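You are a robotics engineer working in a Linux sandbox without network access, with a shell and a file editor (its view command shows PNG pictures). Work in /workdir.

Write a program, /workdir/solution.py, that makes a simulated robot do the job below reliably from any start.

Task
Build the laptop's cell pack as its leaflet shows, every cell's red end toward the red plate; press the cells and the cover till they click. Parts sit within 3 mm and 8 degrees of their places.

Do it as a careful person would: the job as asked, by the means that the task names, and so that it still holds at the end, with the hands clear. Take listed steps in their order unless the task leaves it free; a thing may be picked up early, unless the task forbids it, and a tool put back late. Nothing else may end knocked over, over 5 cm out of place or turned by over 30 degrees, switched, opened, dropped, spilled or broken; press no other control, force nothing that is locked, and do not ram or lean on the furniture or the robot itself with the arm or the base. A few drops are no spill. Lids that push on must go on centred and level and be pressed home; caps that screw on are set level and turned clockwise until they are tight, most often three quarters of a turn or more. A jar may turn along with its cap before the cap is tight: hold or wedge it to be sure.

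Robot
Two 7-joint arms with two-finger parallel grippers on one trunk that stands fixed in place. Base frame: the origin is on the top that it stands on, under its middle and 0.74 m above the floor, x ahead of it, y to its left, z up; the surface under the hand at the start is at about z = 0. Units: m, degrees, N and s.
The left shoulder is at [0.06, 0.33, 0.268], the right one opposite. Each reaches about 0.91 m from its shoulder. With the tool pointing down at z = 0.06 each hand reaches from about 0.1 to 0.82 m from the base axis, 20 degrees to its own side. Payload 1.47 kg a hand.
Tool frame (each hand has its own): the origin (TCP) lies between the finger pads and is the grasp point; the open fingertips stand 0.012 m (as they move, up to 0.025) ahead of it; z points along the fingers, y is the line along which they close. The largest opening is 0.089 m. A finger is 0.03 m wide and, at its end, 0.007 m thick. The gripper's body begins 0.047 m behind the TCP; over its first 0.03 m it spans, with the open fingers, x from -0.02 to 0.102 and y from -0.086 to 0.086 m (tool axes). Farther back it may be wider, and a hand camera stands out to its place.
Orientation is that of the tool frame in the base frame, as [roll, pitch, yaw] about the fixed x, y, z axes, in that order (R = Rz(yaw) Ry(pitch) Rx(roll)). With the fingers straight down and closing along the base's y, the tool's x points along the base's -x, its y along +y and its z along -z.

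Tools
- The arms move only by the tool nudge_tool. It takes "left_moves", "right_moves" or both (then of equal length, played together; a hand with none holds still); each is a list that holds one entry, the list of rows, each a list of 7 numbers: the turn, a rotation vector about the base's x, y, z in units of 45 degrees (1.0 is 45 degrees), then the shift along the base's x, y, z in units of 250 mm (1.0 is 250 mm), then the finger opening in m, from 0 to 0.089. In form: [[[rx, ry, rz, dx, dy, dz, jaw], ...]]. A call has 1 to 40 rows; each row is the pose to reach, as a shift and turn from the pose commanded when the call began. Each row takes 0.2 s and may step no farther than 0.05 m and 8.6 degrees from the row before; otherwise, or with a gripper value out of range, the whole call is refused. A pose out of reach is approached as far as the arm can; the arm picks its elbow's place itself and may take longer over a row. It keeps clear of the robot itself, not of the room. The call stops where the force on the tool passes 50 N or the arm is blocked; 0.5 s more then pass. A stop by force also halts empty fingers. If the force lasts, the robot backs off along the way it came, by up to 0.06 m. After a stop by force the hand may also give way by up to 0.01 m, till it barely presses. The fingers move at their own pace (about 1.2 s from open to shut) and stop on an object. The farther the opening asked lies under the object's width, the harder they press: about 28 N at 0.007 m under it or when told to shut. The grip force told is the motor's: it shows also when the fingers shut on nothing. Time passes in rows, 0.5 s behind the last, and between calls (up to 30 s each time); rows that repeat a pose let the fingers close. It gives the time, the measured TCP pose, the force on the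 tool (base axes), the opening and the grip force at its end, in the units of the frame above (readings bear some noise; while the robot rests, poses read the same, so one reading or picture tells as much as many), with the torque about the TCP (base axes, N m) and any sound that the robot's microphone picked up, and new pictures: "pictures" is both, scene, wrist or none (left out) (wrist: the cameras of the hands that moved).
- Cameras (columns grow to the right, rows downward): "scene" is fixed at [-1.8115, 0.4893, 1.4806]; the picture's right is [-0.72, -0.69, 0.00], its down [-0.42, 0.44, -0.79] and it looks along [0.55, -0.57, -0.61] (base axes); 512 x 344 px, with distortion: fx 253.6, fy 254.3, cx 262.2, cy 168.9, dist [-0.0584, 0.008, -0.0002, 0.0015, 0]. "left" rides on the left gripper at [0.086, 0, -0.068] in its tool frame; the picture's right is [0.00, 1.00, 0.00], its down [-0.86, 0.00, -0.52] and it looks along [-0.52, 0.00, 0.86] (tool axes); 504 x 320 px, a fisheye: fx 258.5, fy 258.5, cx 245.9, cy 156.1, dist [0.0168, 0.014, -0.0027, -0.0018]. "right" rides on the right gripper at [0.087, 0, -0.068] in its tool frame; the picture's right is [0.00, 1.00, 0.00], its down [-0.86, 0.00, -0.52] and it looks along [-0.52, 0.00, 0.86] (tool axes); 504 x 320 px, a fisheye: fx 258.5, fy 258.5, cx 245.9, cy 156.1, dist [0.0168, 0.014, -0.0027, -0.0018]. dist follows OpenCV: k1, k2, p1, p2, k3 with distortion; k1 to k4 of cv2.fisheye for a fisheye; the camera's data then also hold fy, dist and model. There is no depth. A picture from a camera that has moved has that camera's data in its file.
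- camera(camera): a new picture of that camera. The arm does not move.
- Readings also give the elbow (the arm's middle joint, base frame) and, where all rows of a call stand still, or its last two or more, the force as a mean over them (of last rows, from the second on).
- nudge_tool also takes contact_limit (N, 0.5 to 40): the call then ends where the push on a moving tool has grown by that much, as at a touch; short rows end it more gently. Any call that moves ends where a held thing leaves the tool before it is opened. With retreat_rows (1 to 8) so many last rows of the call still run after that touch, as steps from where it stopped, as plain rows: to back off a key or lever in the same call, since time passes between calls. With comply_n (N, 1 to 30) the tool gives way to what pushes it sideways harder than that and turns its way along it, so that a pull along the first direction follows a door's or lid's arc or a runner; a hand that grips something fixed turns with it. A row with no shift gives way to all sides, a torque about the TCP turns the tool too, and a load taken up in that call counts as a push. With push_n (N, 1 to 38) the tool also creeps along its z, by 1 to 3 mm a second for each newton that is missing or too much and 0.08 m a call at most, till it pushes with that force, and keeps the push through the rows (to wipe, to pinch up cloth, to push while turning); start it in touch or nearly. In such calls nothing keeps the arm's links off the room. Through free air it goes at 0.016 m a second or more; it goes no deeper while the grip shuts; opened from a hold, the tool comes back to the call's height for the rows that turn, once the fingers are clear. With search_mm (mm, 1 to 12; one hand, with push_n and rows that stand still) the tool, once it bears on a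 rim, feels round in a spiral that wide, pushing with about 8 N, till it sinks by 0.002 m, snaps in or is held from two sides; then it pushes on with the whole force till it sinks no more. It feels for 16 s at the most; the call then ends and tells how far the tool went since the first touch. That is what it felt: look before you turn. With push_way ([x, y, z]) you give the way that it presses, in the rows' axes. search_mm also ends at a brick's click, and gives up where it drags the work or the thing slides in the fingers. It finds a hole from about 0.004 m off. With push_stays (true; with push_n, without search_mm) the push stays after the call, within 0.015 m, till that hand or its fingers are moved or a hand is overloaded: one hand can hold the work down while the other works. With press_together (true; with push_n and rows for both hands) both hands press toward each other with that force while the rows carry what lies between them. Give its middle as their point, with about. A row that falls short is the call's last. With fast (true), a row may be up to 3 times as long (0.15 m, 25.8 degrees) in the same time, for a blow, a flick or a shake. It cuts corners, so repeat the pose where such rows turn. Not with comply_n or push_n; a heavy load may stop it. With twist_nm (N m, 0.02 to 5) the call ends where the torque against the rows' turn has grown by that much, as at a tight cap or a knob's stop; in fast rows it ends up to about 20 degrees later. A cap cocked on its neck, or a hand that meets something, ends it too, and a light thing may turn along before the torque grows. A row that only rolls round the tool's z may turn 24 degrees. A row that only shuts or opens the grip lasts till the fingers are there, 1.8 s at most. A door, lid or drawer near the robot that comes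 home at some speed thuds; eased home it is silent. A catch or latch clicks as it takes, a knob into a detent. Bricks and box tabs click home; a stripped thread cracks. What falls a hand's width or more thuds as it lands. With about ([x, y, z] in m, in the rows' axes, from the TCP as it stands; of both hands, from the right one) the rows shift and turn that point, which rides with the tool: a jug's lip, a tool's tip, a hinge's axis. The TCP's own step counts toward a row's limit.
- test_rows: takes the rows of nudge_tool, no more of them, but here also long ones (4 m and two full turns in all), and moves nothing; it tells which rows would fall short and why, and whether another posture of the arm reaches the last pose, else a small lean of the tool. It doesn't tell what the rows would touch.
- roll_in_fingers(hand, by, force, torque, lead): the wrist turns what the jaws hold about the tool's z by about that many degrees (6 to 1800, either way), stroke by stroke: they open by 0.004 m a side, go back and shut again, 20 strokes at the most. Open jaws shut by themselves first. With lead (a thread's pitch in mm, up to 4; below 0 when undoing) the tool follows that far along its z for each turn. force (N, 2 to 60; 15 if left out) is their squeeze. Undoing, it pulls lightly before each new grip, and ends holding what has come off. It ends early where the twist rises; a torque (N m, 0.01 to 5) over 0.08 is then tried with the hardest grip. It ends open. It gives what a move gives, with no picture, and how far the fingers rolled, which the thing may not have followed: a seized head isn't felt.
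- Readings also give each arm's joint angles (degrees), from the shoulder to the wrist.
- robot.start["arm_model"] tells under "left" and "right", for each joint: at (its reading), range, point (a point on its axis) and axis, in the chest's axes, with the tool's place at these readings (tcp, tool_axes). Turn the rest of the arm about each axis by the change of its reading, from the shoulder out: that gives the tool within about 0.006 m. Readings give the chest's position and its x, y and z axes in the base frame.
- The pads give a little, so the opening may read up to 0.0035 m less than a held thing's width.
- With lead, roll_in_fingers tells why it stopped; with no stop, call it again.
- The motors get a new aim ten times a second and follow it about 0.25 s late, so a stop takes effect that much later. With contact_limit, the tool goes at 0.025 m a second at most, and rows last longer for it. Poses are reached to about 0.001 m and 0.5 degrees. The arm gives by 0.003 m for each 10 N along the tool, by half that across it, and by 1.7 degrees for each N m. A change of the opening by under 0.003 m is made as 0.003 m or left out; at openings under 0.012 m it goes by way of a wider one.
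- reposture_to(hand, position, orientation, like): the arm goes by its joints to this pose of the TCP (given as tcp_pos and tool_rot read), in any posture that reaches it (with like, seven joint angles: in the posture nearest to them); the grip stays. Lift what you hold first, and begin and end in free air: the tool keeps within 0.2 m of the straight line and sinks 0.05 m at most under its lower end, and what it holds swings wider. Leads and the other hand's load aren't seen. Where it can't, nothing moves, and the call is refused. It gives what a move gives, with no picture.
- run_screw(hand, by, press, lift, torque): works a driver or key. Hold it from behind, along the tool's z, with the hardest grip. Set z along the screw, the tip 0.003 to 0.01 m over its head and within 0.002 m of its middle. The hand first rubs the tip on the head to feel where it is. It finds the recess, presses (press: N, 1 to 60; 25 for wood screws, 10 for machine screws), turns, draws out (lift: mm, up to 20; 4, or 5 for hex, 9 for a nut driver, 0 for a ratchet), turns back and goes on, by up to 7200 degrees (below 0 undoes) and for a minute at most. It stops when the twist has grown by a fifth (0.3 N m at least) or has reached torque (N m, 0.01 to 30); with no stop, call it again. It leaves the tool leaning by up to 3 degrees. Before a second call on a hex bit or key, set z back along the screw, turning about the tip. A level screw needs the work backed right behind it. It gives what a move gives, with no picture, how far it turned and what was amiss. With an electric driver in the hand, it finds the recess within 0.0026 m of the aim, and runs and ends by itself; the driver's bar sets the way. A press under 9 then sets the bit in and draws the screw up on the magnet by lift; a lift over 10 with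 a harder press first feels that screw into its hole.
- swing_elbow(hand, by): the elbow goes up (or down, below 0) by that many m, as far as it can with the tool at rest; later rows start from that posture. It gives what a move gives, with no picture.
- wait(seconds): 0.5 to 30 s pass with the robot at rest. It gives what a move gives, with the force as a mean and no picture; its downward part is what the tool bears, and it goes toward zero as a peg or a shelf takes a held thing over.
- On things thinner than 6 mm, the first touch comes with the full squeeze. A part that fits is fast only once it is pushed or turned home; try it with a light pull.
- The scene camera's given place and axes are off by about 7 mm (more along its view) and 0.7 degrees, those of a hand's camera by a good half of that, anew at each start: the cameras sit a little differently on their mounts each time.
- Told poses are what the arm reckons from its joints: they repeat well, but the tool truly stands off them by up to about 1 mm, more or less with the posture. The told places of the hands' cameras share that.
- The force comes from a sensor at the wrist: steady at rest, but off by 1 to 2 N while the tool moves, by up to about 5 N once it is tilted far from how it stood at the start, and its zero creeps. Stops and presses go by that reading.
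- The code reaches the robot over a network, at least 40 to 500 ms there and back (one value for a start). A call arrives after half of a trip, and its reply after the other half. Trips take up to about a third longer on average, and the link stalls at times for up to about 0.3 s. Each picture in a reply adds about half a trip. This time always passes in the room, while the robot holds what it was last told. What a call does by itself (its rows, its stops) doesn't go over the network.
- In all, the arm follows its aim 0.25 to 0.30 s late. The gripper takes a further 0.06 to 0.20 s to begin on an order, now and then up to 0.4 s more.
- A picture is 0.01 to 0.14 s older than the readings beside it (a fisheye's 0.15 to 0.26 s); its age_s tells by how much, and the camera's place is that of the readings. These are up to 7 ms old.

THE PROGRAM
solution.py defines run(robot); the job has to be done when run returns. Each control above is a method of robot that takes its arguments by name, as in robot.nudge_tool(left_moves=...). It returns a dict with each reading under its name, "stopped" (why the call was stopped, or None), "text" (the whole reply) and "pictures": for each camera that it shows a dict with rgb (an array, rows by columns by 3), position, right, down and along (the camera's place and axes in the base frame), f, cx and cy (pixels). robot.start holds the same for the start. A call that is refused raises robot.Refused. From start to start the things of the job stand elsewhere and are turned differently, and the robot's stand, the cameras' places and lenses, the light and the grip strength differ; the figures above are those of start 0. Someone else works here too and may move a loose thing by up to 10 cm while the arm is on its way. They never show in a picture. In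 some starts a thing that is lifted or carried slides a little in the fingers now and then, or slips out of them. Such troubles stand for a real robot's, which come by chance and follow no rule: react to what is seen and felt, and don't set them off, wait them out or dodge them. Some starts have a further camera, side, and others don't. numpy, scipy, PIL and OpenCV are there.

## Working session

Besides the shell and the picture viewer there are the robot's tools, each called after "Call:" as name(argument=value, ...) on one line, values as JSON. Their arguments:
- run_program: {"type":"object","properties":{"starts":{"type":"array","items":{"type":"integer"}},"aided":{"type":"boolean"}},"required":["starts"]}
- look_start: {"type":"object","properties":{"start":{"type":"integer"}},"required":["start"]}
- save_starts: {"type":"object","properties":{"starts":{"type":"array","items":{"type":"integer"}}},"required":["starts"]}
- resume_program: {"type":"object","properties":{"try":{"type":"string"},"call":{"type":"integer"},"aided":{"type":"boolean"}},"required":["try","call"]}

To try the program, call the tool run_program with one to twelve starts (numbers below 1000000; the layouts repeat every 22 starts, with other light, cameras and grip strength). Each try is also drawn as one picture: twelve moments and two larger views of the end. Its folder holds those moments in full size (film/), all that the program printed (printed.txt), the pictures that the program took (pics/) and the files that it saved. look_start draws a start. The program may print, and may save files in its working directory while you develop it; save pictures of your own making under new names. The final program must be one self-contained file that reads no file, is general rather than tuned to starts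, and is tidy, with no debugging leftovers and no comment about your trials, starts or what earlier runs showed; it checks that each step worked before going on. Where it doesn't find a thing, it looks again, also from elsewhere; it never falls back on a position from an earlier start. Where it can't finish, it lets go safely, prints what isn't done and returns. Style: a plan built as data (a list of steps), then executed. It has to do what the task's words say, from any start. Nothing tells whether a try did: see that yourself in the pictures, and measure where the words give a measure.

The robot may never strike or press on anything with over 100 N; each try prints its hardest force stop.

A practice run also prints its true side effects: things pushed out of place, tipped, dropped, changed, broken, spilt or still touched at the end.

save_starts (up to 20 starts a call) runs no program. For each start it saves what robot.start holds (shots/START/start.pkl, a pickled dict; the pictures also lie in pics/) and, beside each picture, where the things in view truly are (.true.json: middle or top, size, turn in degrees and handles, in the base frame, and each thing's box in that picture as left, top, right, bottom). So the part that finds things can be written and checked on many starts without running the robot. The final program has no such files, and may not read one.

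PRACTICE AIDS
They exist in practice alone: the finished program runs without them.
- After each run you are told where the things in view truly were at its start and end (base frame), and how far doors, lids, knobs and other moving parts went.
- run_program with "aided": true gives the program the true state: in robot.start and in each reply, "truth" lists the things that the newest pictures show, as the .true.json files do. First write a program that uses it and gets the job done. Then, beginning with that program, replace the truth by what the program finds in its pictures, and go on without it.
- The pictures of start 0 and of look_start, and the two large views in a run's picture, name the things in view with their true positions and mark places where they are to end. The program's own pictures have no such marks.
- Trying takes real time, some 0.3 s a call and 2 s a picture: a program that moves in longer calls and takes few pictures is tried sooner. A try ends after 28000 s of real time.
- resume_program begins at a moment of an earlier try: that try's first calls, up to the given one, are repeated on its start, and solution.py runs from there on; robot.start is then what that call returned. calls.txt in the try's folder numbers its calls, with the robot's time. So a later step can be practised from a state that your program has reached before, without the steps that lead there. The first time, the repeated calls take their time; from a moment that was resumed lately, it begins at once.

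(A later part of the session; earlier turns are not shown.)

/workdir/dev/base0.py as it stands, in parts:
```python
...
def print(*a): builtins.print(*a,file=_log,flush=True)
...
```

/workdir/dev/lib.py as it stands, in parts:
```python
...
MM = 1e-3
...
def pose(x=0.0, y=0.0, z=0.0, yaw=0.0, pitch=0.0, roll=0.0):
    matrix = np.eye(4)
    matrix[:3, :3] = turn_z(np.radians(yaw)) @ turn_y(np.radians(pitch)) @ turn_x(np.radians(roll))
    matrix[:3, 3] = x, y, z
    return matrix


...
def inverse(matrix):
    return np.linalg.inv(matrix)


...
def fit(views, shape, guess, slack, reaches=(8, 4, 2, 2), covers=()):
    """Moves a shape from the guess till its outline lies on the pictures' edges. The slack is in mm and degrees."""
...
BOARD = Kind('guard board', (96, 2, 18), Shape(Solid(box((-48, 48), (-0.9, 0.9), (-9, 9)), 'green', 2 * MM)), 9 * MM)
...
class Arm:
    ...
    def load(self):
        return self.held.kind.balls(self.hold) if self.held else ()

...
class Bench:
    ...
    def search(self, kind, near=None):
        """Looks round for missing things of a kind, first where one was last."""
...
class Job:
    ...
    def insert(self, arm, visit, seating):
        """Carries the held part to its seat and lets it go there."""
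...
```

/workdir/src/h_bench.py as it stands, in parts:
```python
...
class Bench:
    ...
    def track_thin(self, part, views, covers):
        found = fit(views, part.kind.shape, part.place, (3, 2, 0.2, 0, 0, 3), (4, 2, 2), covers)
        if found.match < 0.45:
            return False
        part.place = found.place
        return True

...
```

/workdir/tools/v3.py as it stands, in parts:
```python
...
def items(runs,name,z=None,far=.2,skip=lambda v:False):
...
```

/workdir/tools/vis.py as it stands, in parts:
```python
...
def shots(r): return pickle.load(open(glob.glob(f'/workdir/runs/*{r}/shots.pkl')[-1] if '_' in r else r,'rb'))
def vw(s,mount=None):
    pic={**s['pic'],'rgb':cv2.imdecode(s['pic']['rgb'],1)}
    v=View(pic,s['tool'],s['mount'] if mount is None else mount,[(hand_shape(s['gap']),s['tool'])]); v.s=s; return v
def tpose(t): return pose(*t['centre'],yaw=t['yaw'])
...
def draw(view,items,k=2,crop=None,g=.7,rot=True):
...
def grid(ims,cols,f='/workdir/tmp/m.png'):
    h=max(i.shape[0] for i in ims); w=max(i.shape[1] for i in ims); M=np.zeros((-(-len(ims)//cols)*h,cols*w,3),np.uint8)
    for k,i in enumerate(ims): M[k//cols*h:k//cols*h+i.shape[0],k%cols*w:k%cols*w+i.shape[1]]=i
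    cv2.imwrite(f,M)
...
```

```bash
cd /workdir; sed -n 209,232p runs/053_start70/log.txt | cut -c1-200; sed -n 120,262p src/d_vision.py; cat > tmp/b.py <<'E'
import sys; sys.path.insert(0,'/workdir/tools')
from vis import *
S=shots('053_start70')
ims=[]
for n in (42,43,44):
    v=vw(S[n]); t=[t for t in S[n]['truth'] if 'guard' in t['name']][0]
    ims.append(draw(v,[(BOARD.shape,pose(.3995,.1196,.014,-116.7),())],k=3,crop=(900,420)))
grid(ims,1)
E
python3 tmp/b.py
```

```text
== STEP guard board cpu 39
 take guard board (402.4 124.0 14.0|-116.8) right grasp (0.0 0.0 28.0|180.0) lean -0 0 open 20 cost 0.0 0.5 ['2.5']
  #137 t260 rep l J[  62  -44  -58  142   84  -10 -110] off 5 -> [553.8 385.2 299.5] g0.0 F[ 0.5  0.2 -0.1]  
  #138 t262 rep l J[  47  -44  -52  123   51   36 -118] off 4 -> [550.2 394.1 539.1] g0.0 F[ 1.   0.4 -0.1]  
  #139 t264 rep l J[  29  -42  -46  105   12   81 -120] off 5 -> [412.7 467.6 524.6] g0.0 F[ 0.7 -0.1  0.1]  
  #140 t265 rep l J[  19  -46  -41   88  -35  124 -115] off 1 -> [142.  638.8 499.8] g0.0 F[-0.1 -0.3  0.1]  
  #141 t268 rep r J[ 50   2 -10  96  -3  81 -54] off 2 -> [445.5 -27.8 343.3] g88.8 F[0.2 0.4 0.2]  
  #142 t269 rep r J[ 57  26  -4 102   2  52 -12] off 1 -> [401.6 123.6 112.6] g88.8 F[0.4 0.5 0.4]  
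  #143 t271 nud r d[0. 0. 0.] r0.0 n1 -> [402.5 123.8 112.7] g19.6 F[0.2 0.2 0.1]  
  #144 t272 nud r d[0. 0. 0.] r0.0 n1 PIC42 -> [402.5 123.8 112.7] g19.6 F[0.1 0.4 0.1]  
   track board rack True (401.5 124.2 0.0|63.2) p-0.0 ERR[0.4 -0.3 0.0|-179.8] tilt0 1.00
   track guard board True (400.9 122.5 14.0|-116.7) p-0.0 ERR[1.4 0.6 -0.0|0.3] tilt0 0.95
  #145 t274 nud r d[ -1.39  -1.45 -38.02] r0.1 n4 PIC43 -> [400.5 121.7  74.3] g19.6 F[0.1 0.2 0.3]  
   track board rack True (401.4 124.0 0.0|63.3) p-0.0 ERR[0.2 -0.4 0.0|-179.7] tilt0 1.00
   track guard board True (399.9 120.5 14.0|-116.7) p-0.0 ERR[3.6 0.6 -0.0|0.3] tilt0 0.93
  #146 t275 nud r d[-0.97 -1.92  0.  ] r0.0 n3 PIC44 -> [400.1 120.   74.6] g19.6 F[0.3 0.4 0.3]  
   track board rack True (401.4 123.9 0.0|63.4) p-0.0 ERR[0.1 -0.4 0.0|-179.6] tilt0 1.00
   track guard board True (399.5 119.6 14.0|-116.7) p-0.0 ERR[4.7 0.7 -0.0|0.3] tilt0 0.94
  #147 t276 nud r d[ -0.45  -0.92 -12.  ] r0.0 n1 -> [399.2 118.5  62.9] g19.6 F[0.5 0.5 0.3]  
  #148 t278 nud r d[  0.     0.35 -20.22] r0.0 n7 lim4 -> [399.6 119.6  42.2] g19.6 F[0.4 0.3 0.2]  
  #149 t279 nud r d[0. 0. 0.] r0.0 n1 -> [399.5 119.5  42. ] g2.2 F[0.4 0.2 0.3]  
  #150 t281 nud r d[ 0.01 -0.05 15.02] r0.3 n4 -> [399.5 119.6  56.4] g2.2 F[0.4 0.2 0.3]  
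  #151 t282 nud r d[-0.01  0.05 54.98] r0.3 n2 -> [399.2 119.6 111.1] g2.2 F[0.2 0.3 0.1]  
 insert
    def hides(self, eye, points, grown=0.0):
        at_eye = self.planes[:, :3] @ eye + self.planes[:, 3] - grown
        at_points = points @ self.planes[:, :3].T + self.planes[:, 3] - grown
        with np.errstate(divide='ignore', invalid='ignore'):
            crossing = at_eye / (at_eye - at_points)
        enters = np.where((at_eye > 0) & (at_points <= 0), crossing, 0.0).max(-1)
        leaves = np.where((at_eye <= 0) & (at_points > 0), crossing, 1.0).min(-1)
        return (enters < leaves) & ~((at_eye > 0) & (at_points > 0)).any(-1)


class Shape:
    """Solids that move as one. The shell's case is open at the top, and does not hide what lies in it."""

    def __init__(self, *solids, margin=1.2 * MM):
        self.solids, self.margin = solids, margin

    def hides(self, place, eye, points):
        eye, points = carried(inverse(place), eye), carried(inverse(place), points)
        return np.any([solid.hides(eye, points, self.margin) for solid in self.solids], 0)

    def outline(self, eye):
        found = []
        for solid in (solid for solid in self.solids if solid.paint):
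            points, directions, outward = solid.outline(eye)
            toward, beside = unit(eye - points), points + 0.6 * MM * outward
            clear = np.ones(len(points), bool)
            for other in self.solids:
                if other is not solid and (other.paint != 'case' or solid.paint == 'case'):
                    clear &= ~other.hides(eye, points + 0.3 * MM * toward, -0.05 * MM)
                    if other.paint is None:
                        clear &= ~other.hides(eye, beside + 0.3 * MM * toward, 0.1 * MM)
                    elif other.paint == solid.paint:
                        clear &= ~other.hides(eye, 2 * beside - eye, 0.1 * MM)
            found.append((points[clear], directions[clear], outward[clear], np.full(clear.sum(), solid.paint)))
        return [np.concatenate(column) for column in zip(*found)]


@dataclass
class Edges:
    """Outline points of a shape, and the edges that a picture has across them."""
    view: View
    points: np.ndarray
    normals: np.ndarray
    found: np.ndarray
    clear: np.ndarray

    def misses(self, place, camera=None):
        return ((self.view.pixels(carried(place, self.points), camera) - self.found) * self.normals).sum(1)


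def find_edges(view, shape, place, reach, covers=()):
    """Looks for edges of the right paint within so many pixels of the shape's outline."""
    eye = view.camera[:3, 3]
    points, directions, outward, paints = shape.outline(carried(inverse(place), eye))
    shown = view.shows(carried(place, points))
    for cover, cover_place in covers:
        shown &= ~cover.hides(cover_place, eye, carried(place, points))
    points, directions, outward, paints = points[shown], directions[shown], outward[shown], paints[shown]
    pixels = view.pixels(carried(place, points))
    if not len(points):
        return Edges(view, points, pixels, pixels, shown[shown])
    along = unit(view.pixels(carried(place, points + MM * directions)) - pixels)
    normals = along[:, ::-1] * [1, -1]
    normals *= np.sign(((view.pixels(carried(place, points + MM * outward)) - pixels) * normals).sum(1))[:, None]
    offsets = np.arange(-reach - 1.5, reach + 1.6, 0.5)
    across = pixels[:, None] + offsets[:, None] * normals[:, None]
    steps = np.zeros((len(points), len(offsets) - 4))
    for paint in set(paints):
        mine, (mixes, least) = paints == paint, PAINTS[paint]
        colours = sum(sample(view.rgb, across[mine] + k * along[mine, None]) for k in (-1.2, 0, 1.2)) / 3
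        profile = colours @ np.transpose(mixes)
        steps[mine] = (profile[:, :-4] + profile[:, 1:-3] - profile[:, 3:-1] - profile[:, 4:]).max(-1) / least
    offsets = offsets[2:-2]
    peaks = (steps[:, 1:-1] >= steps[:, :-2]) & (steps[:, 1:-1] > steps[:, 2:])
    best = (peaks * np.maximum(steps[:, 1:-1], 0) / (1 + (offsets[1:-1] / reach) ** 2)).argmax(1) + 1
    rows = np.arange(len(points))
    before, peak, after = (steps[rows, best + k] for k in (-1, 0, 1))
    offset = offsets[best] + 0.25 * np.clip((after - before) / np.maximum(2 * peak - before - after, 1e-6), -1, 1)
    return Edges(view, points, normals, pixels + offset[:, None] * normals, peaks[rows, best - 1] & (peak > 1))


def solve(misses, start, slack, scale):
    """Robust least squares. The unknowns are expected within their slack of zero; scale is an ordinary miss."""
    values, free = np.array(start, float), np.flatnonzero(slack)
    firmness = 1 / np.asarray(slack, float)[free] ** 2
    missed = misses(values)
    slopes = np.stack([(misses(values + 0.01 * np.eye(len(values))[k]) - missed) / 0.01 for k in free], 1)
    step = np.zeros(len(free))
    for _ in range(6):
        weights = 1 / (1 + ((missed + slopes @ step) / scale) ** 2) ** 2 / max(1.0, scale) ** 2
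        normal = slopes.T @ (slopes * weights[:, None]) + np.diag(firmness)
        step = -np.linalg.solve(normal, slopes.T @ (weights * missed) + firmness * values[free])
    values[free] += step
    return values


@dataclass
class Fit:
    place: np.ndarray
    match: float


def fit(views, shape, guess, slack, reaches=(8, 4, 2, 2), covers=()):
    """Moves a shape from the guess till its outline lies on the pictures' edges. The slack is in mm and degrees."""
    values, slack = np.zeros(7), np.r_[slack, 0.3]
    for reach in reaches:
        edges = [find_edges(view, shape, guess @ small_move(values[:6]), reach, covers) for view in views]

        def misses(trial):
            place = guess @ small_move(trial[:6])
            return np.concatenate([each.misses(place)[each.clear] for each in edges]) + trial[6]

        values = solve(misses, values, slack, 0.5 * reach)
    count = sum(len(each.points) for each in edges)
    return Fit(guess @ small_move(values[:6]), (abs(misses(values)) < 1.0).sum() / max(count, 25))


def agreement(views, shape, place):
    """The share of a shape's outline that lies on the pictures' edges."""
    edges = [find_edges(view, shape, place, 2) for view in views]
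    on = np.concatenate([each.clear & (abs(each.misses(place)) < 1.0) for each in edges])
    return on.sum() / max(len(on), 25)


def adjust_mount(views, shape, places, anchor):
    """The camera's true mount, from pictures of one thing whose place in each is known roughly; and the worst match."""
    mount, values = views[0].mount, np.zeros(13)
    slack = [4, 4, 4, 0.8, 0.8, 0.8, 20, 20, 0, 0, 0, 10, 0.3]
    for scale in (8, 2, 1, 1, 1):
        edges = [find_edges(view, shape, place, 2) for view, place in zip(views, places)]

        def misses(trial):
            moved, place = mount @ small_move(trial[:6]), anchor @ small_move(trial[6:12])
            return [each.misses(place, each.view.tool @ moved)[each.clear] + trial[12] for each in edges]

        values = solve(lambda trial: np.concatenate(misses(trial)), values, slack, scale)
        if scale == 1:
            to_seen = mount @ inverse(mount @ small_move(values[:6]))
            places = [view.tool @ to_seen @ inverse(view.tool) @ anchor @ small_move(values[6:12]) for view in views]
    matches = [(abs(missed) < 1).sum() / max(len(each.points), 25) for missed, each in zip(misses(values), edges)]
    return mount @ small_move(values[:6]), anchor @ small_move(values[6:12]), min(matches)
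```

View /workdir/tmp/m.png

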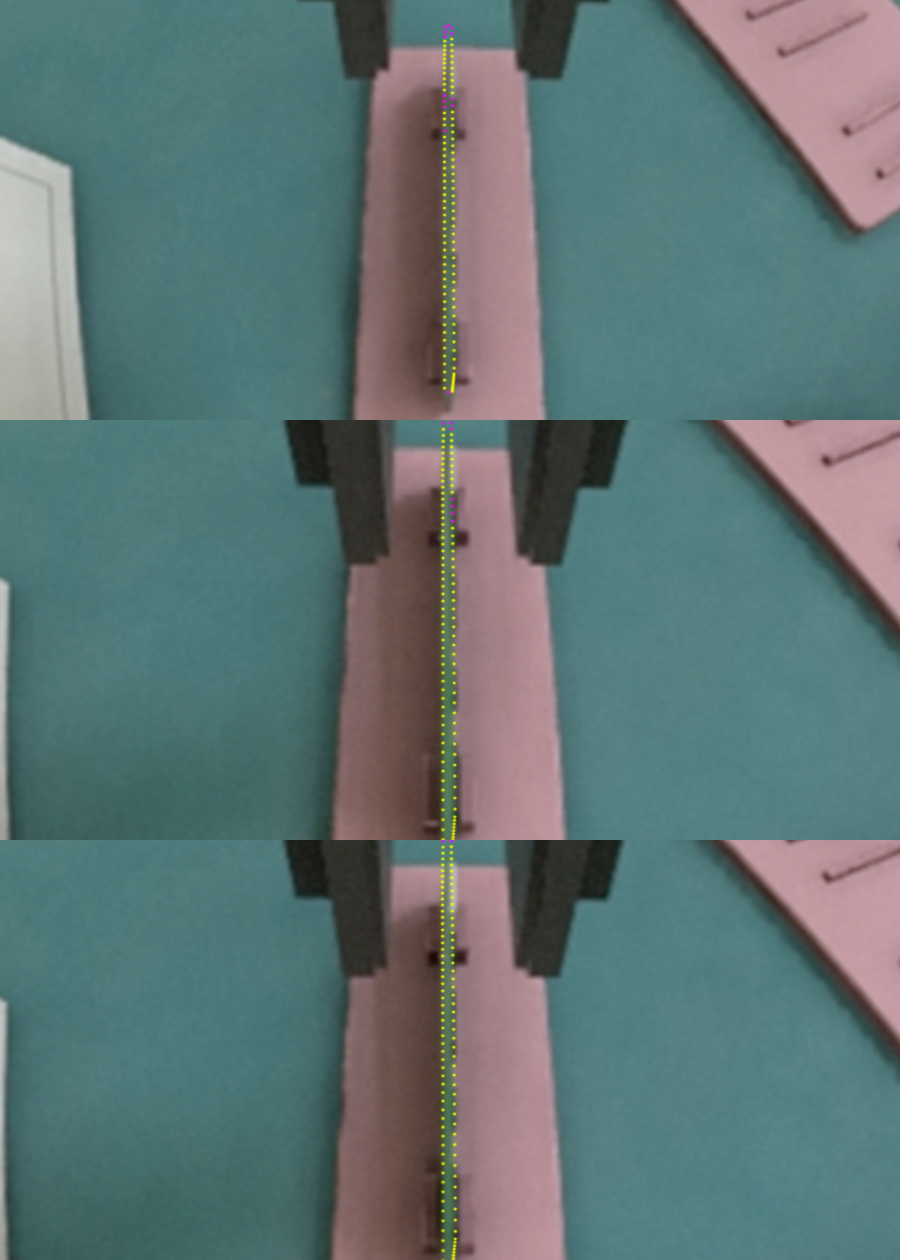

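```bash
cd /workdir; cat > tmp/b.py <<'E'
import sys; sys.path.insert(0,'/workdir/tools')
from vis import *
import os
out=[]
for d in sorted(glob.glob('/workdir/runs/05[123]_*')):
    S=pickle.load(open(d+'/shots.pkl','rb'))
    row=os.path.basename(d)
    for rk,pk in (('board rack','guard'),('plate rack','con')):
        for s in S[:12]:
            r=[t for t in s['truth'] if rk in t['name'] and 'centre' in t]; b=[t for t in s['truth'] if pk in t['name'] and 'centre' in t and 'rack' not in t['name']]
            if r and len(b)>=(1 if pk=='guard' else 4):
                row+=' | '+' '.join(str(((inverse(tpose(r[0]))@tpose(x))[:2,3]*1e3).round(1)) for x in b); break
    print(row)
E
python3 tmp/b.py; grep -n "def find_plates" -A45 src/h_bench.py
```

```text
051_start47 | [0. 0.] | [19.9 -0.5] [-60.1   0.6] [60.1 -0.6] [-20.2  -0.4]
051_start49 | [0. 0.] | [20.4  0.8] [-59.8  -0.6] [60.8  0.5] [-19.2   0. ]
051_start54 | [0. 0.] | [20.4 -0.5] [-59.8  -0.4] [60.8  0.6] [-19.2  -0.3]
051_start55 | [0. 0.] | [20.  -0.3] [-60.   -0.1] [60.   0.1] [-20.   -0.7]
051_start56 | [ 0. -0.] | [20.  -0.7] [-60.    0.1] [60.  -0.1] [-20.   -0.3]
051_start57 | [0. 0.] | [20.  -0.3] [-60.   -1.1] [60.   0.1] [-20.   -0.7]
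052_start58 | [0. 0.] | [20.2  0.5] [-60.    0.6] [59.8  0.4] [-19.4   0.6]
052_start59 | [0. 0.] | [20.   0.7] [-60.   1.] [60. -0.] [-20.    0.3]
052_start60 | [0. 0.] | [20. -0.] [-60.1   0.1] [60.  -1.1] [-20.   0.]
052_start61 | [0. 0.] | [20.1 -0.6] [-60.1  -0.2] [60.1  0.2] [-20.   -0.4]
052_start62 | [0. 0.] | [19.9 -0.5] [-60.4  -0.4] [60.1 -0.6] [-20.2  -0.4]
052_start63 | [0. 0.] | [20.   0.4] [-60.2   0.8] [60.1  0.2] [-20.1   0.6]
052_start64 | [0. 0.] | [20.   0.3] [-60.    0.1] [60.  -0.1] [-20.    0.7]
052_start65 | [0. 0.] | [20.  -0.7] [-60.  -0.] [60.  0.] [-20.   -0.3]
052_start66 | [0. 0.] | [20.  0.] [-60.   0.] [60.  0.] [-20.   0.]
052_start67 | [ 0. -0.] | [20.2 -0.5] [-59.4  -0.2] [60.5 -0.6] [-20.1  -0.5]
053_start41 | [0. 0.] | [20.   0.4] [-60.2   0.8] [60.1  0.2] [-20.1   0.6]
053_start63 | [0. 0.] | [20.   0.4] [-60.2   0.8] [60.1  0.2] [-20.1   0.6]
053_start66 | [0. 0.] | [20.  0.] [-60.   0.] [60.  0.] [-20.   0.]
053_start68 | [ 0. -0.] | [20. -0.] [-60.1   0.1] [60.1 -0.1] [-20.   0.]
053_start69 | [0. 0.] | [19.9 -0.5] [-60.1   0.6] [60.1 -0.6] [-19.9   0.5]
053_start70 | [ 0. -0.] | [20.1  0.1] [-60.3  -0.3] [59.3  0.2] [-20.1  -0.1]
431:    def find_plates(self, rack):
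432-        """Tells the plates in the rack by the colour of their upper edges."""
433-        view = self.close_view(rack, (90, 270))
434-        self.parts = [part for part in self.parts if part.base is not rack]
435-        edge, readings, slots = box(range(-20, 21, 5), [0], (6.5, 8)), [], {}
436-        for slot in (pose(x * MM, 0, 13.8 * MM, 90) for x in SLOTS):
437-            shares = {paint: np.nan_to_num(view.share(colour, carried(rack.place @ slot, edge)))
438-                      for paint, colour in (('red', 'red'), ('black', 'dark'), ('white', 'white'))}
439-            shares['black'] -= shares['red']
440-            readings.append((max(shares.values()), max(shares, key=shares.get), slot))
441-        for share, paint, slot in sorted(readings, key=lambda reading: -reading[0]):
442-            if share > 0.35 and self.missing(PLATES[paint]):
443-                slots[paint] = slot[0, 3]
444-                self.parts.append(Part(PLATES[paint], slot, rack))
445-        if slots.get('red', 0) > slots.get('black', 0):
446-            for part in (part for part in self.parts if part.base is rack):
447-                part.local = part.local @ HALF_TURN
448-
449-    def find_board(self, rack):
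450-        """The board's white connector marks its leading end, on the face with the chips."""
451-        found = None
452-        for yaws in ((90, 270), (90,), (270,)):
453-            view = self.close_view(rack, yaws, 0.08)
454-            slot = pose(z=14 * MM)
455-            if carried(inverse(rack.place), view.camera[:3, 3])[1] > 0:
456-                slot = slot @ HALF_TURN
457-            board = Part(BOARD, slot, rack)
458-            if self.track_thin(board, [view], ()):
459-                ends = [view.lightness(carried(board.place, CONNECTOR * [way, 1, 1])) for way in (1, -1)]
460-                if ends[0] > 1.45 * ends[1]:
461-                    found = board
462-                    break
463-                found = Part(BOARD, board.local @ HALF_TURN, rack)
464-        if found:
465-            self.parts.append(found)
466-
467-    def free_room(self, ignored):
468-        """A grid of points on the table, and how far each is from the nearest thing but the ignored one."""
469-        points, maps, _ = overhead(self.overview, 0.0)
470-        bare = np.uint8(maps['table'] > 0.7)
471-        bare[ignored.gaps(points + [0, 0, ignored.place[2, 3]]) < 0.015] = 1
472-        for part in (part for part in self.parts if part is not ignored):
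473-            bare[part.gaps(points + [0, 0, part.place[2, 3]]) < MM] = 0
474-        for part in self.lost:
475-            bare[np.linalg.norm(points - part.place[:3, 3], axis=-1) < 0.03] = 0
476-        return points, cv2.distanceTransform(bare, cv2.DIST_L2, 5) * PITCH
```

```bash
cd /workdir; cat > tmp/b.py <<'E'
import sys; sys.path.insert(0,'/workdir/tools')
from vis import *
import os,re
res={}
for d in sorted(glob.glob('/workdir/runs/05[123]_*')):
    S=pickle.load(open(d+'/shots.pkl','rb'))
    L=open(d+'/log.txt').read().split('\n')
    i=[k for k,l in enumerate(L) if l.startswith(' take guard board')][0]
    m=re.search(r'\(([-\d.]+) ([-\d.]+) ([-\d.]+)\|([-\d.]+)\)',L[i]); x,y,z,a=map(float,m.groups())
    ns=[]
    for l in L[i:]:
        if 'PIC' in l: ns.append(int(re.search(r'PIC(\d+)',l).group(1)))
        if 'lim4' in l: break
    V=[vw(S[n]) for n in ns]
    t=[t for t in S[ns[0]]['truth'] if 'guard' in t['name']][0]
    row=os.path.basename(d)+' start %.1f'%((inverse(pose(x*MM,y*MM,z*MM,a))@tpose(t))[0,3]*-1e3)
    for sl in (3,1,0.5,0.25):
        p=pose(x*MM,y*MM,z*MM,a)
        for k in range(len(V)):
            p=fit(V[max(k-1,0):k+1],BOARD.shape,p,(sl,2,.2,0,0,3),(4,2,2)).place
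        e=(inverse(p)@tpose(t))[0,3]*-1e3; res.setdefault(sl,[]).append(e); row+=' | %.1f'%e
    print(row)
for k,v in res.items(): print(k,np.sqrt(np.mean(np.square(v))),np.abs(v).max())
E
python3 tmp/b.py
```

```text
051_start47 start -0.6 | 0.5 | 0.1 | -0.2 | -0.4
051_start49 start 0.3 | -0.1 | 0.2 | 0.3 | 0.3
051_start54 start -0.3 | 0.6 | 0.4 | -0.2 | -0.3
051_start55 start 0.0 | 0.1 | 0.1 | 0.1 | 0.1
051_start56 start -0.4 | -0.4 | -0.4 | -0.4 | -0.4
051_start57 start 0.7 | 1.0 | 0.9 | 0.8 | 0.7
052_start58 start -0.2 | 0.1 | -0.1 | -0.2 | -0.2
052_start59 start 0.2 | 0.4 | 0.4 | 0.3 | 0.3
052_start60 start -0.6 | -0.4 | -0.4 | -0.5 | -0.5
052_start61 start 0.3 | 1.1 | 0.7 | 0.5 | 0.4
052_start62 start 0.0 | -0.4 | -0.3 | -0.1 | 0.0
052_start63 start 0.0 | -0.2 | 0.0 | 0.0 | 0.1
052_start64 start -0.4 | 0.0 | 0.0 | -0.1 | -0.3
052_start65 start 0.3 | -0.1 | -0.1 | 0.0 | 0.2
052_start66 start -0.8 | -0.5 | -0.6 | -0.7 | -0.7
052_start67 start 0.5 | 0.7 | 0.7 | 0.6 | 0.6
053_start41 start -0.3 | -0.1 | -0.2 | -0.3 | -0.3
053_start63 start -0.3 | -0.6 | -0.5 | -0.4 | -0.3
053_start66 start -0.5 | -0.3 | -0.3 | -0.4 | -0.5
053_start68 start 0.0 | 0.1 | 0.1 | 0.0 | 0.0
053_start69 start 1.0 | 0.9 | 0.9 | 0.9 | 1.0
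053_start70 start -0.6 | 4.6 | 0.2 | -0.3 | -0.5
3 1.107200315961388 4.6372920613641515
1 0.44116010373480746 0.9410051005765974
0.5 0.41865144235482993 0.9172298633109699
0.25 0.44114143335187306 0.963003224354303
```

```bash
cd /workdir; cat tools/ed.py; python3 - <<'E'
p='src/h_bench.py'; s=open(p).read()
a="""        found = fit(views, part.kind.shape, part.place, (3, 2, 0.2, 0, 0, 3), (4, 2, 2), covers)
"""
b="""        along = 0.7 if part.kind is BOARD else 3   # the ends of the standing board hardly show from above
        found = fit(views, part.kind.shape, part.place, (along, 2, 0.2, 0, 0, 3), (4, 2, 2), covers)
"""
assert a in s; open(p,'w').write(s.replace(a,b))
E
cp -r src tmp/src_v11; tools/build.sh dev dev/main.py; python3 -c "import solution"; cat tools/rep.sh
```

```text
def sub(p,*pairs):
    s=open(p).read()
    for a,b in zip(pairs[::2],pairs[1::2]):
        assert s.count(a)==1,(p,a,s.count(a)); s=s.replace(a,b)
    open(p,'w').write(s)
def between(p,a,b,new):
    s=open(p).read(); i=s.index(a); j=s.index(b,i) if b else len(s); open(p,'w').write(s[:i]+new+s[j:])
#!/bin/bash
# rep.sh batch: troubles and doubtful checks of each run
for d in $(ls -d /workdir/runs/${1}_*); do
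  echo "$(basename $d): $(tail -1 $d/printed.txt | cut -c1-80) | $(grep -o '#[0-9]* t[0-9]*' $d/log.txt | tail -1) $(tail -1 $d/log.txt | cut -c1-40) refused $(grep -c REFUSED $d/log.txt) offers $(grep -c '   book' $d/log.txt)"
  awk '/== STEP/{s=$3" "$4} /!! |CHANGED|wiggled| lay_down| shove| upend/{print "    " NR, s, substr($0,2,130)} /   book.*ERR/{ t=$0; sub(/.*ERR\[/,"",t); split(t,e,/[ |]/); if (e[1]^2>6.25 || e[3]^2>9) print "    " NR, s, substr($0,3,100)} /calibrated.*False/{print "    " NR, substr($0,3,50)}' $d/log.txt | sed 's/TROUBLE in //' | head -${2:-12}
done
```

Call:
run_program(starts=[66,41,70,63,71,72], aided=true)

```text
start 66: the program ran to its end; ended at 850 s after 404 calls; force stops 0; side effects: none; picture: runs/054_start66/film.png
truly, at the start (base frame, m): lower battery shell middle [0.269, 0.011, 0.006], turned -93.0 degrees; black contact plate middle [0.363, 0.212, 0.014], turned -90.0 degrees; white contact plate middle [0.363, 0.292, 0.014], turned -90.0 degrees; white contact plate middle [0.363, 0.172, 0.014], turned -90.0 degrees; red contact plate middle [0.363, 0.252, 0.014], turned -90.0 degrees; green guard board middle [0.327, -0.215, 0.014], turned -58.0 degrees; green lithium cell middle [0.536, 0.34, 0.009], turned -125.0 degrees; green lithium cell middle [0.151, 0.108, 0.009], turned 179.0 degrees; green lithium cell middle [0.453, 0.134, 0.009], turned -39.0 degrees; green lithium cell middle [0.091, -0.215, 0.009], turned -35.0 degrees; green lithium cell middle [0.119, -0.254, 0.009], turned 2.0 degrees; green lithium cell middle [0.466, -0.062, 0.009], turned -98.0 degrees; battery cover middle [0.359, 0.026, 0.01], turned -87.0 degrees; pink plate rack middle [0.363, 0.232, 0.006], turned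 -90.0 degrees; pink cell rest middle [0.258, 0.25, 0.004], turned -90.0 degrees; battery leaflet middle [0.633, 0.036, 0.133], turned -87.0 degrees
truly, at the end (base frame, m): lower battery shell middle [0.27, 0.008, 0.006], turned -94.0 degrees; battery cover middle [0.27, 0.008, 0.015], turned -94.0 degrees; pink plate rack middle [0.363, 0.232, 0.006], turned -90.0 degrees; pink cell rest middle [0.258, 0.25, 0.004], turned -90.0 degrees; battery leaflet middle [0.633, 0.036, 0.133], turned -87.0 degrees
cell 3: the left hand was stopped in row 3 (left hand): the held thing left the tool; the commanded pose is now the measured one
cell 5: the cell is not where it was
cell 5: the left arm finds no free way
cell 6: the cell had to be rolled to where the hand has room
The pack is built.

start 41: the program ran to its end; ended at 878 s after 410 calls; force stops 0; side effects: none; picture: runs/054_start41/film.png
truly, at the start (base frame, m): lower battery shell middle [0.266, -0.129, 0.006], turned -88.0 degrees; black contact plate middle [0.362, 0.105, 0.014], turned -94.0 degrees; white contact plate middle [0.368, 0.185, 0.014], turned -94.0 degrees; white contact plate middle [0.359, 0.065, 0.014], turned -94.0 degrees; red contact plate middle [0.365, 0.145, 0.014], turned -94.0 degrees; green guard board middle [0.364, -0.345, 0.014], turned -71.0 degrees; green lithium cell middle [0.08, 0.19, 0.009], turned -40.0 degrees; green lithium cell middle [0.12, 0.091, 0.009], turned 103.0 degrees; green lithium cell middle [0.458, 0.062, 0.009], turned -68.0 degrees; green lithium cell middle [0.449, -0.145, 0.009], turned 105.0 degrees; green lithium cell middle [0.15, -0.048, 0.009], turned -135.0 degrees; green lithium cell middle [0.16,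 -0.308, 0.009], turned -106.0 degrees; battery cover middle [0.351, -0.093, 0.01], turned -88.0 degrees; pink board rack middle [0.364, -0.345, 0.006], turned -71.0 degrees; pink plate rack middle [0.363, 0.125, 0.006], turned -94.0 degrees; pink cell rest middle [0.258, -0.34, 0.004], turned -90.0 degrees
truly, at the end (base frame, m): lower battery shell middle [0.265, -0.132, 0.006], turned -89.0 degrees; battery cover middle [0.265, -0.132, 0.015], turned -89.0 degrees
cell 6: the cell had to be rolled to where the hand has room
The pack is built.

start 70: the program ran to its end; ended at 710 s after 411 calls; force stops 0; side effects: none; picture: runs/054_start70/film.png
truly, at the start (base frame, m): lower battery shell middle [0.257, 0.334, 0.006], turned -81.0 degrees; black contact plate middle [0.356, 0.544, 0.014], turned -96.0 degrees; white contact plate middle [0.364, 0.624, 0.014], turned -96.0 degrees; white contact plate middle [0.352, 0.505, 0.014], turned -96.0 degrees; red contact plate middle [0.36, 0.584, 0.014], turned -96.0 degrees; green guard board middle [0.401, 0.124, 0.014], turned -117.0 degrees; green lithium cell middle [0.521, 0.517, 0.009], turned -151.0 degrees; green lithium cell middle [0.163, 0.457, 0.009], turned 62.0 degrees; green lithium cell middle [0.444, 0.378, 0.009], turned 71.0 degrees; green lithium cell middle [0.106, 0.013, 0.009], turned 119.0 degrees; green lithium cell middle [0.166, 0.23, 0.009], turned 117.0 degrees; green lithium cell middle [0.156, 0.136, 0.009], turned -167.0 degrees; battery cover middle [0.366, 0.332, 0.01], turned -96.0 degrees; pink plate rack middle [0.358, 0.564, 0.006], turned -96.0 degrees; pink board rack middle [0.401, 0.124, 0.006], turned -117.0 degrees; pink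 cell rest middle [0.258, 0.55, 0.004], turned -90.0 degrees
truly, at the end (base frame, m): lower battery shell middle [0.256, 0.341, 0.006], turned -81.0 degrees; black contact plate middle [0.24, 0.443, 0.011], turned -81.0 degrees; white contact plate middle [0.249, 0.375, 0.011], turned -81.0 degrees; white contact plate middle [0.26, 0.306, 0.011], turned -80.0 degrees; red contact plate middle [0.271, 0.238, 0.011], turned -81.0 degrees; green guard board middle [0.28, 0.344, 0.012], turned -81.0 degrees; green lithium cell middle [0.255, 0.41, 0.012], turned -81.0 degrees; green lithium cell middle [0.244, 0.339, 0.012], turned -81.0 degrees; green lithium cell middle [0.266, 0.342, 0.012], turned -81.0 degrees; green lithium cell middle [0.233, 0.407, 0.012], turned -81.0 degrees; green lithium cell middle [0.255, 0.271, 0.012], turned -81.0 degrees; green lithium cell middle [0.277, 0.274, 0.012], turned -81.0 degrees; battery cover middle [0.256, 0.341, 0.015], turned -81.0 degrees
The pack is built.

start 63: the program ran to its end; ended at 865 s after 420 calls; force stops 0; side effects: none; picture: runs/054_start63/film.png
truly, at the start (base frame, m): lower battery shell middle [0.266, -0.129, 0.006], turned -88.0 degrees; black contact plate middle [0.362, 0.105, 0.014], turned -94.0 degrees; white contact plate middle [0.368, 0.185, 0.014], turned -94.0 degrees; white contact plate middle [0.359, 0.065, 0.014], turned -94.0 degrees; red contact plate middle [0.365, 0.145, 0.014], turned -94.0 degrees; green guard board middle [0.364, -0.345, 0.014], turned -71.0 degrees; green lithium cell middle [0.08, 0.19, 0.009], turned -40.0 degrees; green lithium cell middle [0.12, 0.091, 0.009], turned 103.0 degrees; green lithium cell middle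 [0.458, 0.062, 0.009], turned -68.0 degrees; green lithium cell middle [0.449, -0.145, 0.009], turned 105.0 degrees; green lithium cell middle [0.15, -0.048, 0.009], turned -135.0 degrees; green lithium cell middle [0.16, -0.308, 0.009], turned -106.0 degrees; battery cover middle [0.351, -0.093, 0.01], turned -88.0 degrees; pink board rack middle [0.364, -0.345, 0.006], turned -71.0 degrees; pink plate rack middle [0.363, 0.125, 0.006], turned -94.0 degrees; pink cell rest middle [0.258, -0.34, 0.004], turned -90.0 degrees
truly, at the end (base frame, m): battery cover middle [0.266, -0.129, 0.015], turned -89.0 degrees
cover: the left hand was stopped in row 4 (left hand): the held thing left the tool; the commanded pose is now the measured one
The pack is built.

start 71: the program ran to its end; ended at 842 s after 511 calls; force stops 1, the hardest at 50 N; side effects: none; picture: runs/054_start71/film.png
truly, at the start (base frame, m): lower battery shell middle [0.303, -0.094, 0.006], turned -97.0 degrees; black contact plate middle [0.407, 0.144, 0.014], turned -81.0 degrees; white contact plate middle [0.393, 0.223, 0.014], turned -81.0 degrees; white contact plate middle [0.413, 0.104, 0.014], turned -81.0 degrees; red contact plate middle [0.4, 0.183, 0.014], turned -81.0 degrees; green guard board middle [0.362, -0.296, 0.014], turned -95.0 degrees; green lithium cell middle [0.055, 0.165, 0.009], turned 57.0 degrees; green lithium cell middle [0.162, 0.201, 0.009], turned -51.0 degrees; green lithium cell middle [0.362, 0.071, 0.009], turned -116.0 degrees; green lithium cell middle [0.19, -0.022, 0.009], turned -178.0 degrees; green lithium cell middle [0.466, -0.306, 0.009], turned 137.0 degrees; green lithium cell middle [0.21, -0.367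, 0.012], turned 157.0 degrees; battery cover middle [0.438, -0.083, 0.01], turned -112.0 degrees; pink plate rack middle [0.403, 0.164, 0.006], turned -81.0 degrees; pink cell rest middle [0.258, 0.15, 0.004], turned -90.0 degrees; battery leaflet middle [0.626, -0.109, 0.133], turned -89.0 degrees
truly, at the end (base frame, m): lower battery shell middle [0.303, -0.095, 0.006], turned -97.0 degrees; battery cover middle [0.303, -0.095, 0.015], turned -97.0 degrees
guard board: the right arm was stopped on its way: stopped (right hand): the held thing left the tool; the commanded pose is now the measured one
cover: the cover has slipped out
The pack is built.

start 72: the program ran to its end; ended at 2039 s after 1081 calls; force stops 0; side effects: none; picture: runs/054_start72/film.png
truly, at the start (base frame, m): lower battery shell middle [0.197, 0.356, 0.006], turned -100.0 degrees; black contact plate middle [0.367, 0.559, 0.014], turned -112.0 degrees; white contact plate middle [0.397, 0.633, 0.014], turned -112.0 degrees; white contact plate middle [0.352, 0.522, 0.014], turned -112.0 degrees; red contact plate middle [0.382, 0.596, 0.014], turned -112.0 degrees; green guard board middle [0.38, 0.072, 0.014], turned -89.0 degrees; green lithium cell middle [0.219, 0.705, 0.009], turned -104.0 degrees; green lithium cell middle [0.446, 0.415, 0.009], turned -168.0 degrees; green lithium cell middle [0.139, 0.526, 0.014], turned -26.0 degrees; green lithium cell middle [0.41, 0.172, 0.009], turned -11.0 degrees; green lithium cell middle [0.169, 0.158, 0.009], turned -116.0 degrees; green lithium cell middle [0.162, 0.003, 0.009], turned -56.0 degrees; battery cover middle [0.331, 0.33, 0.01], turned -74.0 degrees; battery leaflet middle [0.622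, 0.406, 0.133], turned -93.0 degrees; pink plate rack middle [0.375, 0.578, 0.006], turned -112.0 degrees; pink board rack middle [0.38, 0.072, 0.006], turned -89.0 degrees
truly, at the end (base frame, m): lower battery shell middle [0.232, 0.366, 0.006], turned -89.0 degrees; white contact plate middle [0.23, 0.4, 0.011], turned -89.0 degrees; white contact plate middle [0.231, 0.332, 0.011], turned -89.0 degrees; red contact plate middle [0.232, 0.262, 0.011], turned -88.0 degrees; green guard board middle [0.255, 0.366, 0.012], turned -89.0 degrees; green lithium cell middle [0.241, 0.366, 0.012], turned -89.0 degrees; green lithium cell middle [0.239, 0.435, 0.012], turned -89.0 degrees; green lithium cell middle [0.279, 0.282, 0.009], turned -99.0 degrees; green lithium cell middle [0.221, 0.297, 0.012], turned -89.0 degrees; green lithium cell middle [0.243, 0.297, 0.012], turned -89.0 degrees; green lithium cell middle [0.219, 0.366, 0.012], turned -88.0 degrees; battery cover middle [0.332, 0.33, 0.01], turned -73.0 degrees; letter y keycap middle [0.326, -0.052, 0.006], turned 80.0 degrees; letter m keycap middle [0.274, -0.052, 0.006], turned -105.0 degrees; letter r keycap middle [0.222, -0.052, 0.006], turned -78.0 degrees; pink board rack middle [0.38, 0.072, 0.006], turned -89.0 degrees
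guard board: the left hand was stopped in row 3 (left hand): the held thing left the tool; the commanded pose is now the measured one
guard board: the left hand was stopped in row 3 (left hand): the held thing left the tool; the commanded pose is now the measured one
cell 2: the cell has moved
cell 2: the cell has moved
cell 6: the shell is not where it was
cell 6: the left hand falls short
cell 6: the left hand falls short
cell 6: the left hand falls short
cell 6: the shell is not where it was
cell 6: the shell is not where it was
cell 6: the left hand falls short
cell 6: the left hand falls short
cell 6: the left hand falls short
cell 6: the left hand falls short
cell 6: the shell is not where it was
cell 6: the shell is not where it was
cell 6: the shell is not where it was
cell 6: the shell is not where it was
cell 6: the shell is not where it was
cell 6: the shell is not where it was
cell 6: the shell is not where it was
cell 6: the shell is not where it was
cell 6: the cell has moved
cell 6: the shell is not where it was
Not done: cell 6, cover
```

```bash
cd /workdir; tools/rep.sh 054 14; grep -n "STEP cell 6" runs/054_start72/log.txt | head -3
```

```text
054_start41: The pack is built. | #410 t877 cpu 91 refused 0 offers 14
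    429 cell 5 ! travel : the left arm finds no free way
    430 cell 5 ! travel : the left arm finds no free way
    436 cell 5 ! travel : the left arm does not get to its posture
    488 cell 6 ! take : the cell had to be rolled to where the hand has room
    506 cell 6 lay_down
    584 cover cpu   wiggled (265.1 -130.6 34.6|90.6)
054_start63: The pack is built. | #420 t865 cpu 85 refused 0 offers 14
    435 cell 5 ! travel : the left arm finds no free way
    436 cell 5 ! travel : the left arm finds no free way
    443 cell 5 ! travel : the left arm does not get to its posture
    496 cell 6 lay_down
    557 cover cpu ! STOP 375 stopped in row 4 (left hand): the held thing left the tool; the commanded pose is now the measured one
    558 cover cpu ! move : the left hand was stopped in row 4 (left hand): the held thing left the tool; the commanded pose is now the me
    598 cover cpu   wiggled (265.3 -127.5 34.8|90.1)
054_start66: The pack is built. | #404 t850 cpu 91 refused 0 offers 13
    352 cell 3 ! STOP 232 stopped in row 3 (left hand): the held thing left the tool; the commanded pose is now the measured one
    353 cell 3 ! move : the left hand was stopped in row 3 (left hand): the held thing left the tool; the commanded pose is now the me
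    464 cell 5 ! take : the cell is not where it was
    468 cell 5 ! travel : the left arm finds no free way
    521 cell 6 ! take : the cell had to be rolled to where the hand has room
    585 cover cpu   hold cover CHANGED [0.3 -0.0 -3.1|p0.1 y-0.0] 0.51 1.00
054_start70: The pack is built. | #411 t710 cpu 83 refused 3 offers 14
    472 cell 6 lay_down
    572 cover cpu   wiggled (257.2 333.0 33.1|99.3)
054_start71: The pack is built. | #511 t842 cpu 79 refused 1 offers 13
    47  calibrated right shell False [-0. -0.  0.] [0. 0.
    59  calibrated right shell False [-0. -0.  0.] [0. 0.
    267 guard board ! STOP 177 stopped (right hand): the held thing left the tool; the commanded pose is now the measured one
    268 guard board ! travel : the right arm was stopped on its way: stopped (right hand): the held thing left the tool; the commanded pose
    287 guard board ! stray guard board lying (337.5 -281.3 5.7|-105.5) t15 raw z6.0 ERR[ 0.48 -0.32  0.73] tilt103
    302 guard board lay_down
    323 guard board ! stray guard board lying (192.7 -106.2 1.0|81.9) t0 raw z1.7 ERR[ 0.71 -0.18  0.  ] tilt90
    337 guard board ! STOP 226 stopped in row 1 (right hand): the force on the tool passed its limit at 50 N (the readings are from after the stop); t
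    340 guard board upend
    347 guard board lay_down
    369 guard board ! stray guard board standing (192.2 -109.0 9.0|83.9) t0 raw z9.1 ERR[0.2  0.02 0.  ] tilt0
    581 cell 5 ! travel : the left arm does not get to its posture
    676 cover cpu ! STOP 463 stopped (right hand): the held thing left the tool; the commanded pose is now the measured one
    677 cover cpu ! travel : the right arm was stopped on its way: stopped (right hand): the held thing left the tool; the commanded pose
054_start72: Not done: cell 6, cover | #1081 t2039 cpu 251 refused 36 offers 17
    117 red plate  book red plate ERR[1.0 -0.1 3.5|0.4] tilt1
    273 guard board ! STOP 188 stopped in row 3 (left hand): the held thing left the tool; the commanded pose is now the measured one
    274 guard board ! move : the left hand was stopped in row 3 (left hand): the held thing left the tool; the commanded pose is now the me
    294 guard board ! stray guard board standing (380.0 73.0 13.7|-88.9) t0 raw z13.7 ERR[-0.01 -0.04 -0.3 ] tilt0
    307 guard board ! STOP 211 stopped in row 3 (left hand): the held thing left the tool; the commanded pose is now the measured one
    308 guard board ! move : the left hand was stopped in row 3 (left hand): the held thing left the tool; the commanded pose is now the me
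    327 guard board ! stray guard board standing (380.2 72.9 13.7|-88.6) t0 raw z13.5 ERR[ 0.22 -0.1  -0.3 ] tilt0
    377 cell 1 ! travel : the left arm does not get to its posture
    426 cell 2 ! take : the cell has moved
    434 cell 2 ! take : the cell has moved
    646 cell 6 ! STOP 441 stopped (left hand): the held thing left the tool; the commanded pose is now the measured one
    647 cell 6 ! travel : the left arm was stopped on its way: stopped (left hand): the held thing left the tool; the commanded pose i
    667 cell 6 ! line_up : the shell is not where it was
    705 cell 6 ! move : the left hand falls short
603:== STEP cell 6 cpu 99
676:== STEP cell 6 cpu 109
710:== STEP cell 6 cpu 112
```

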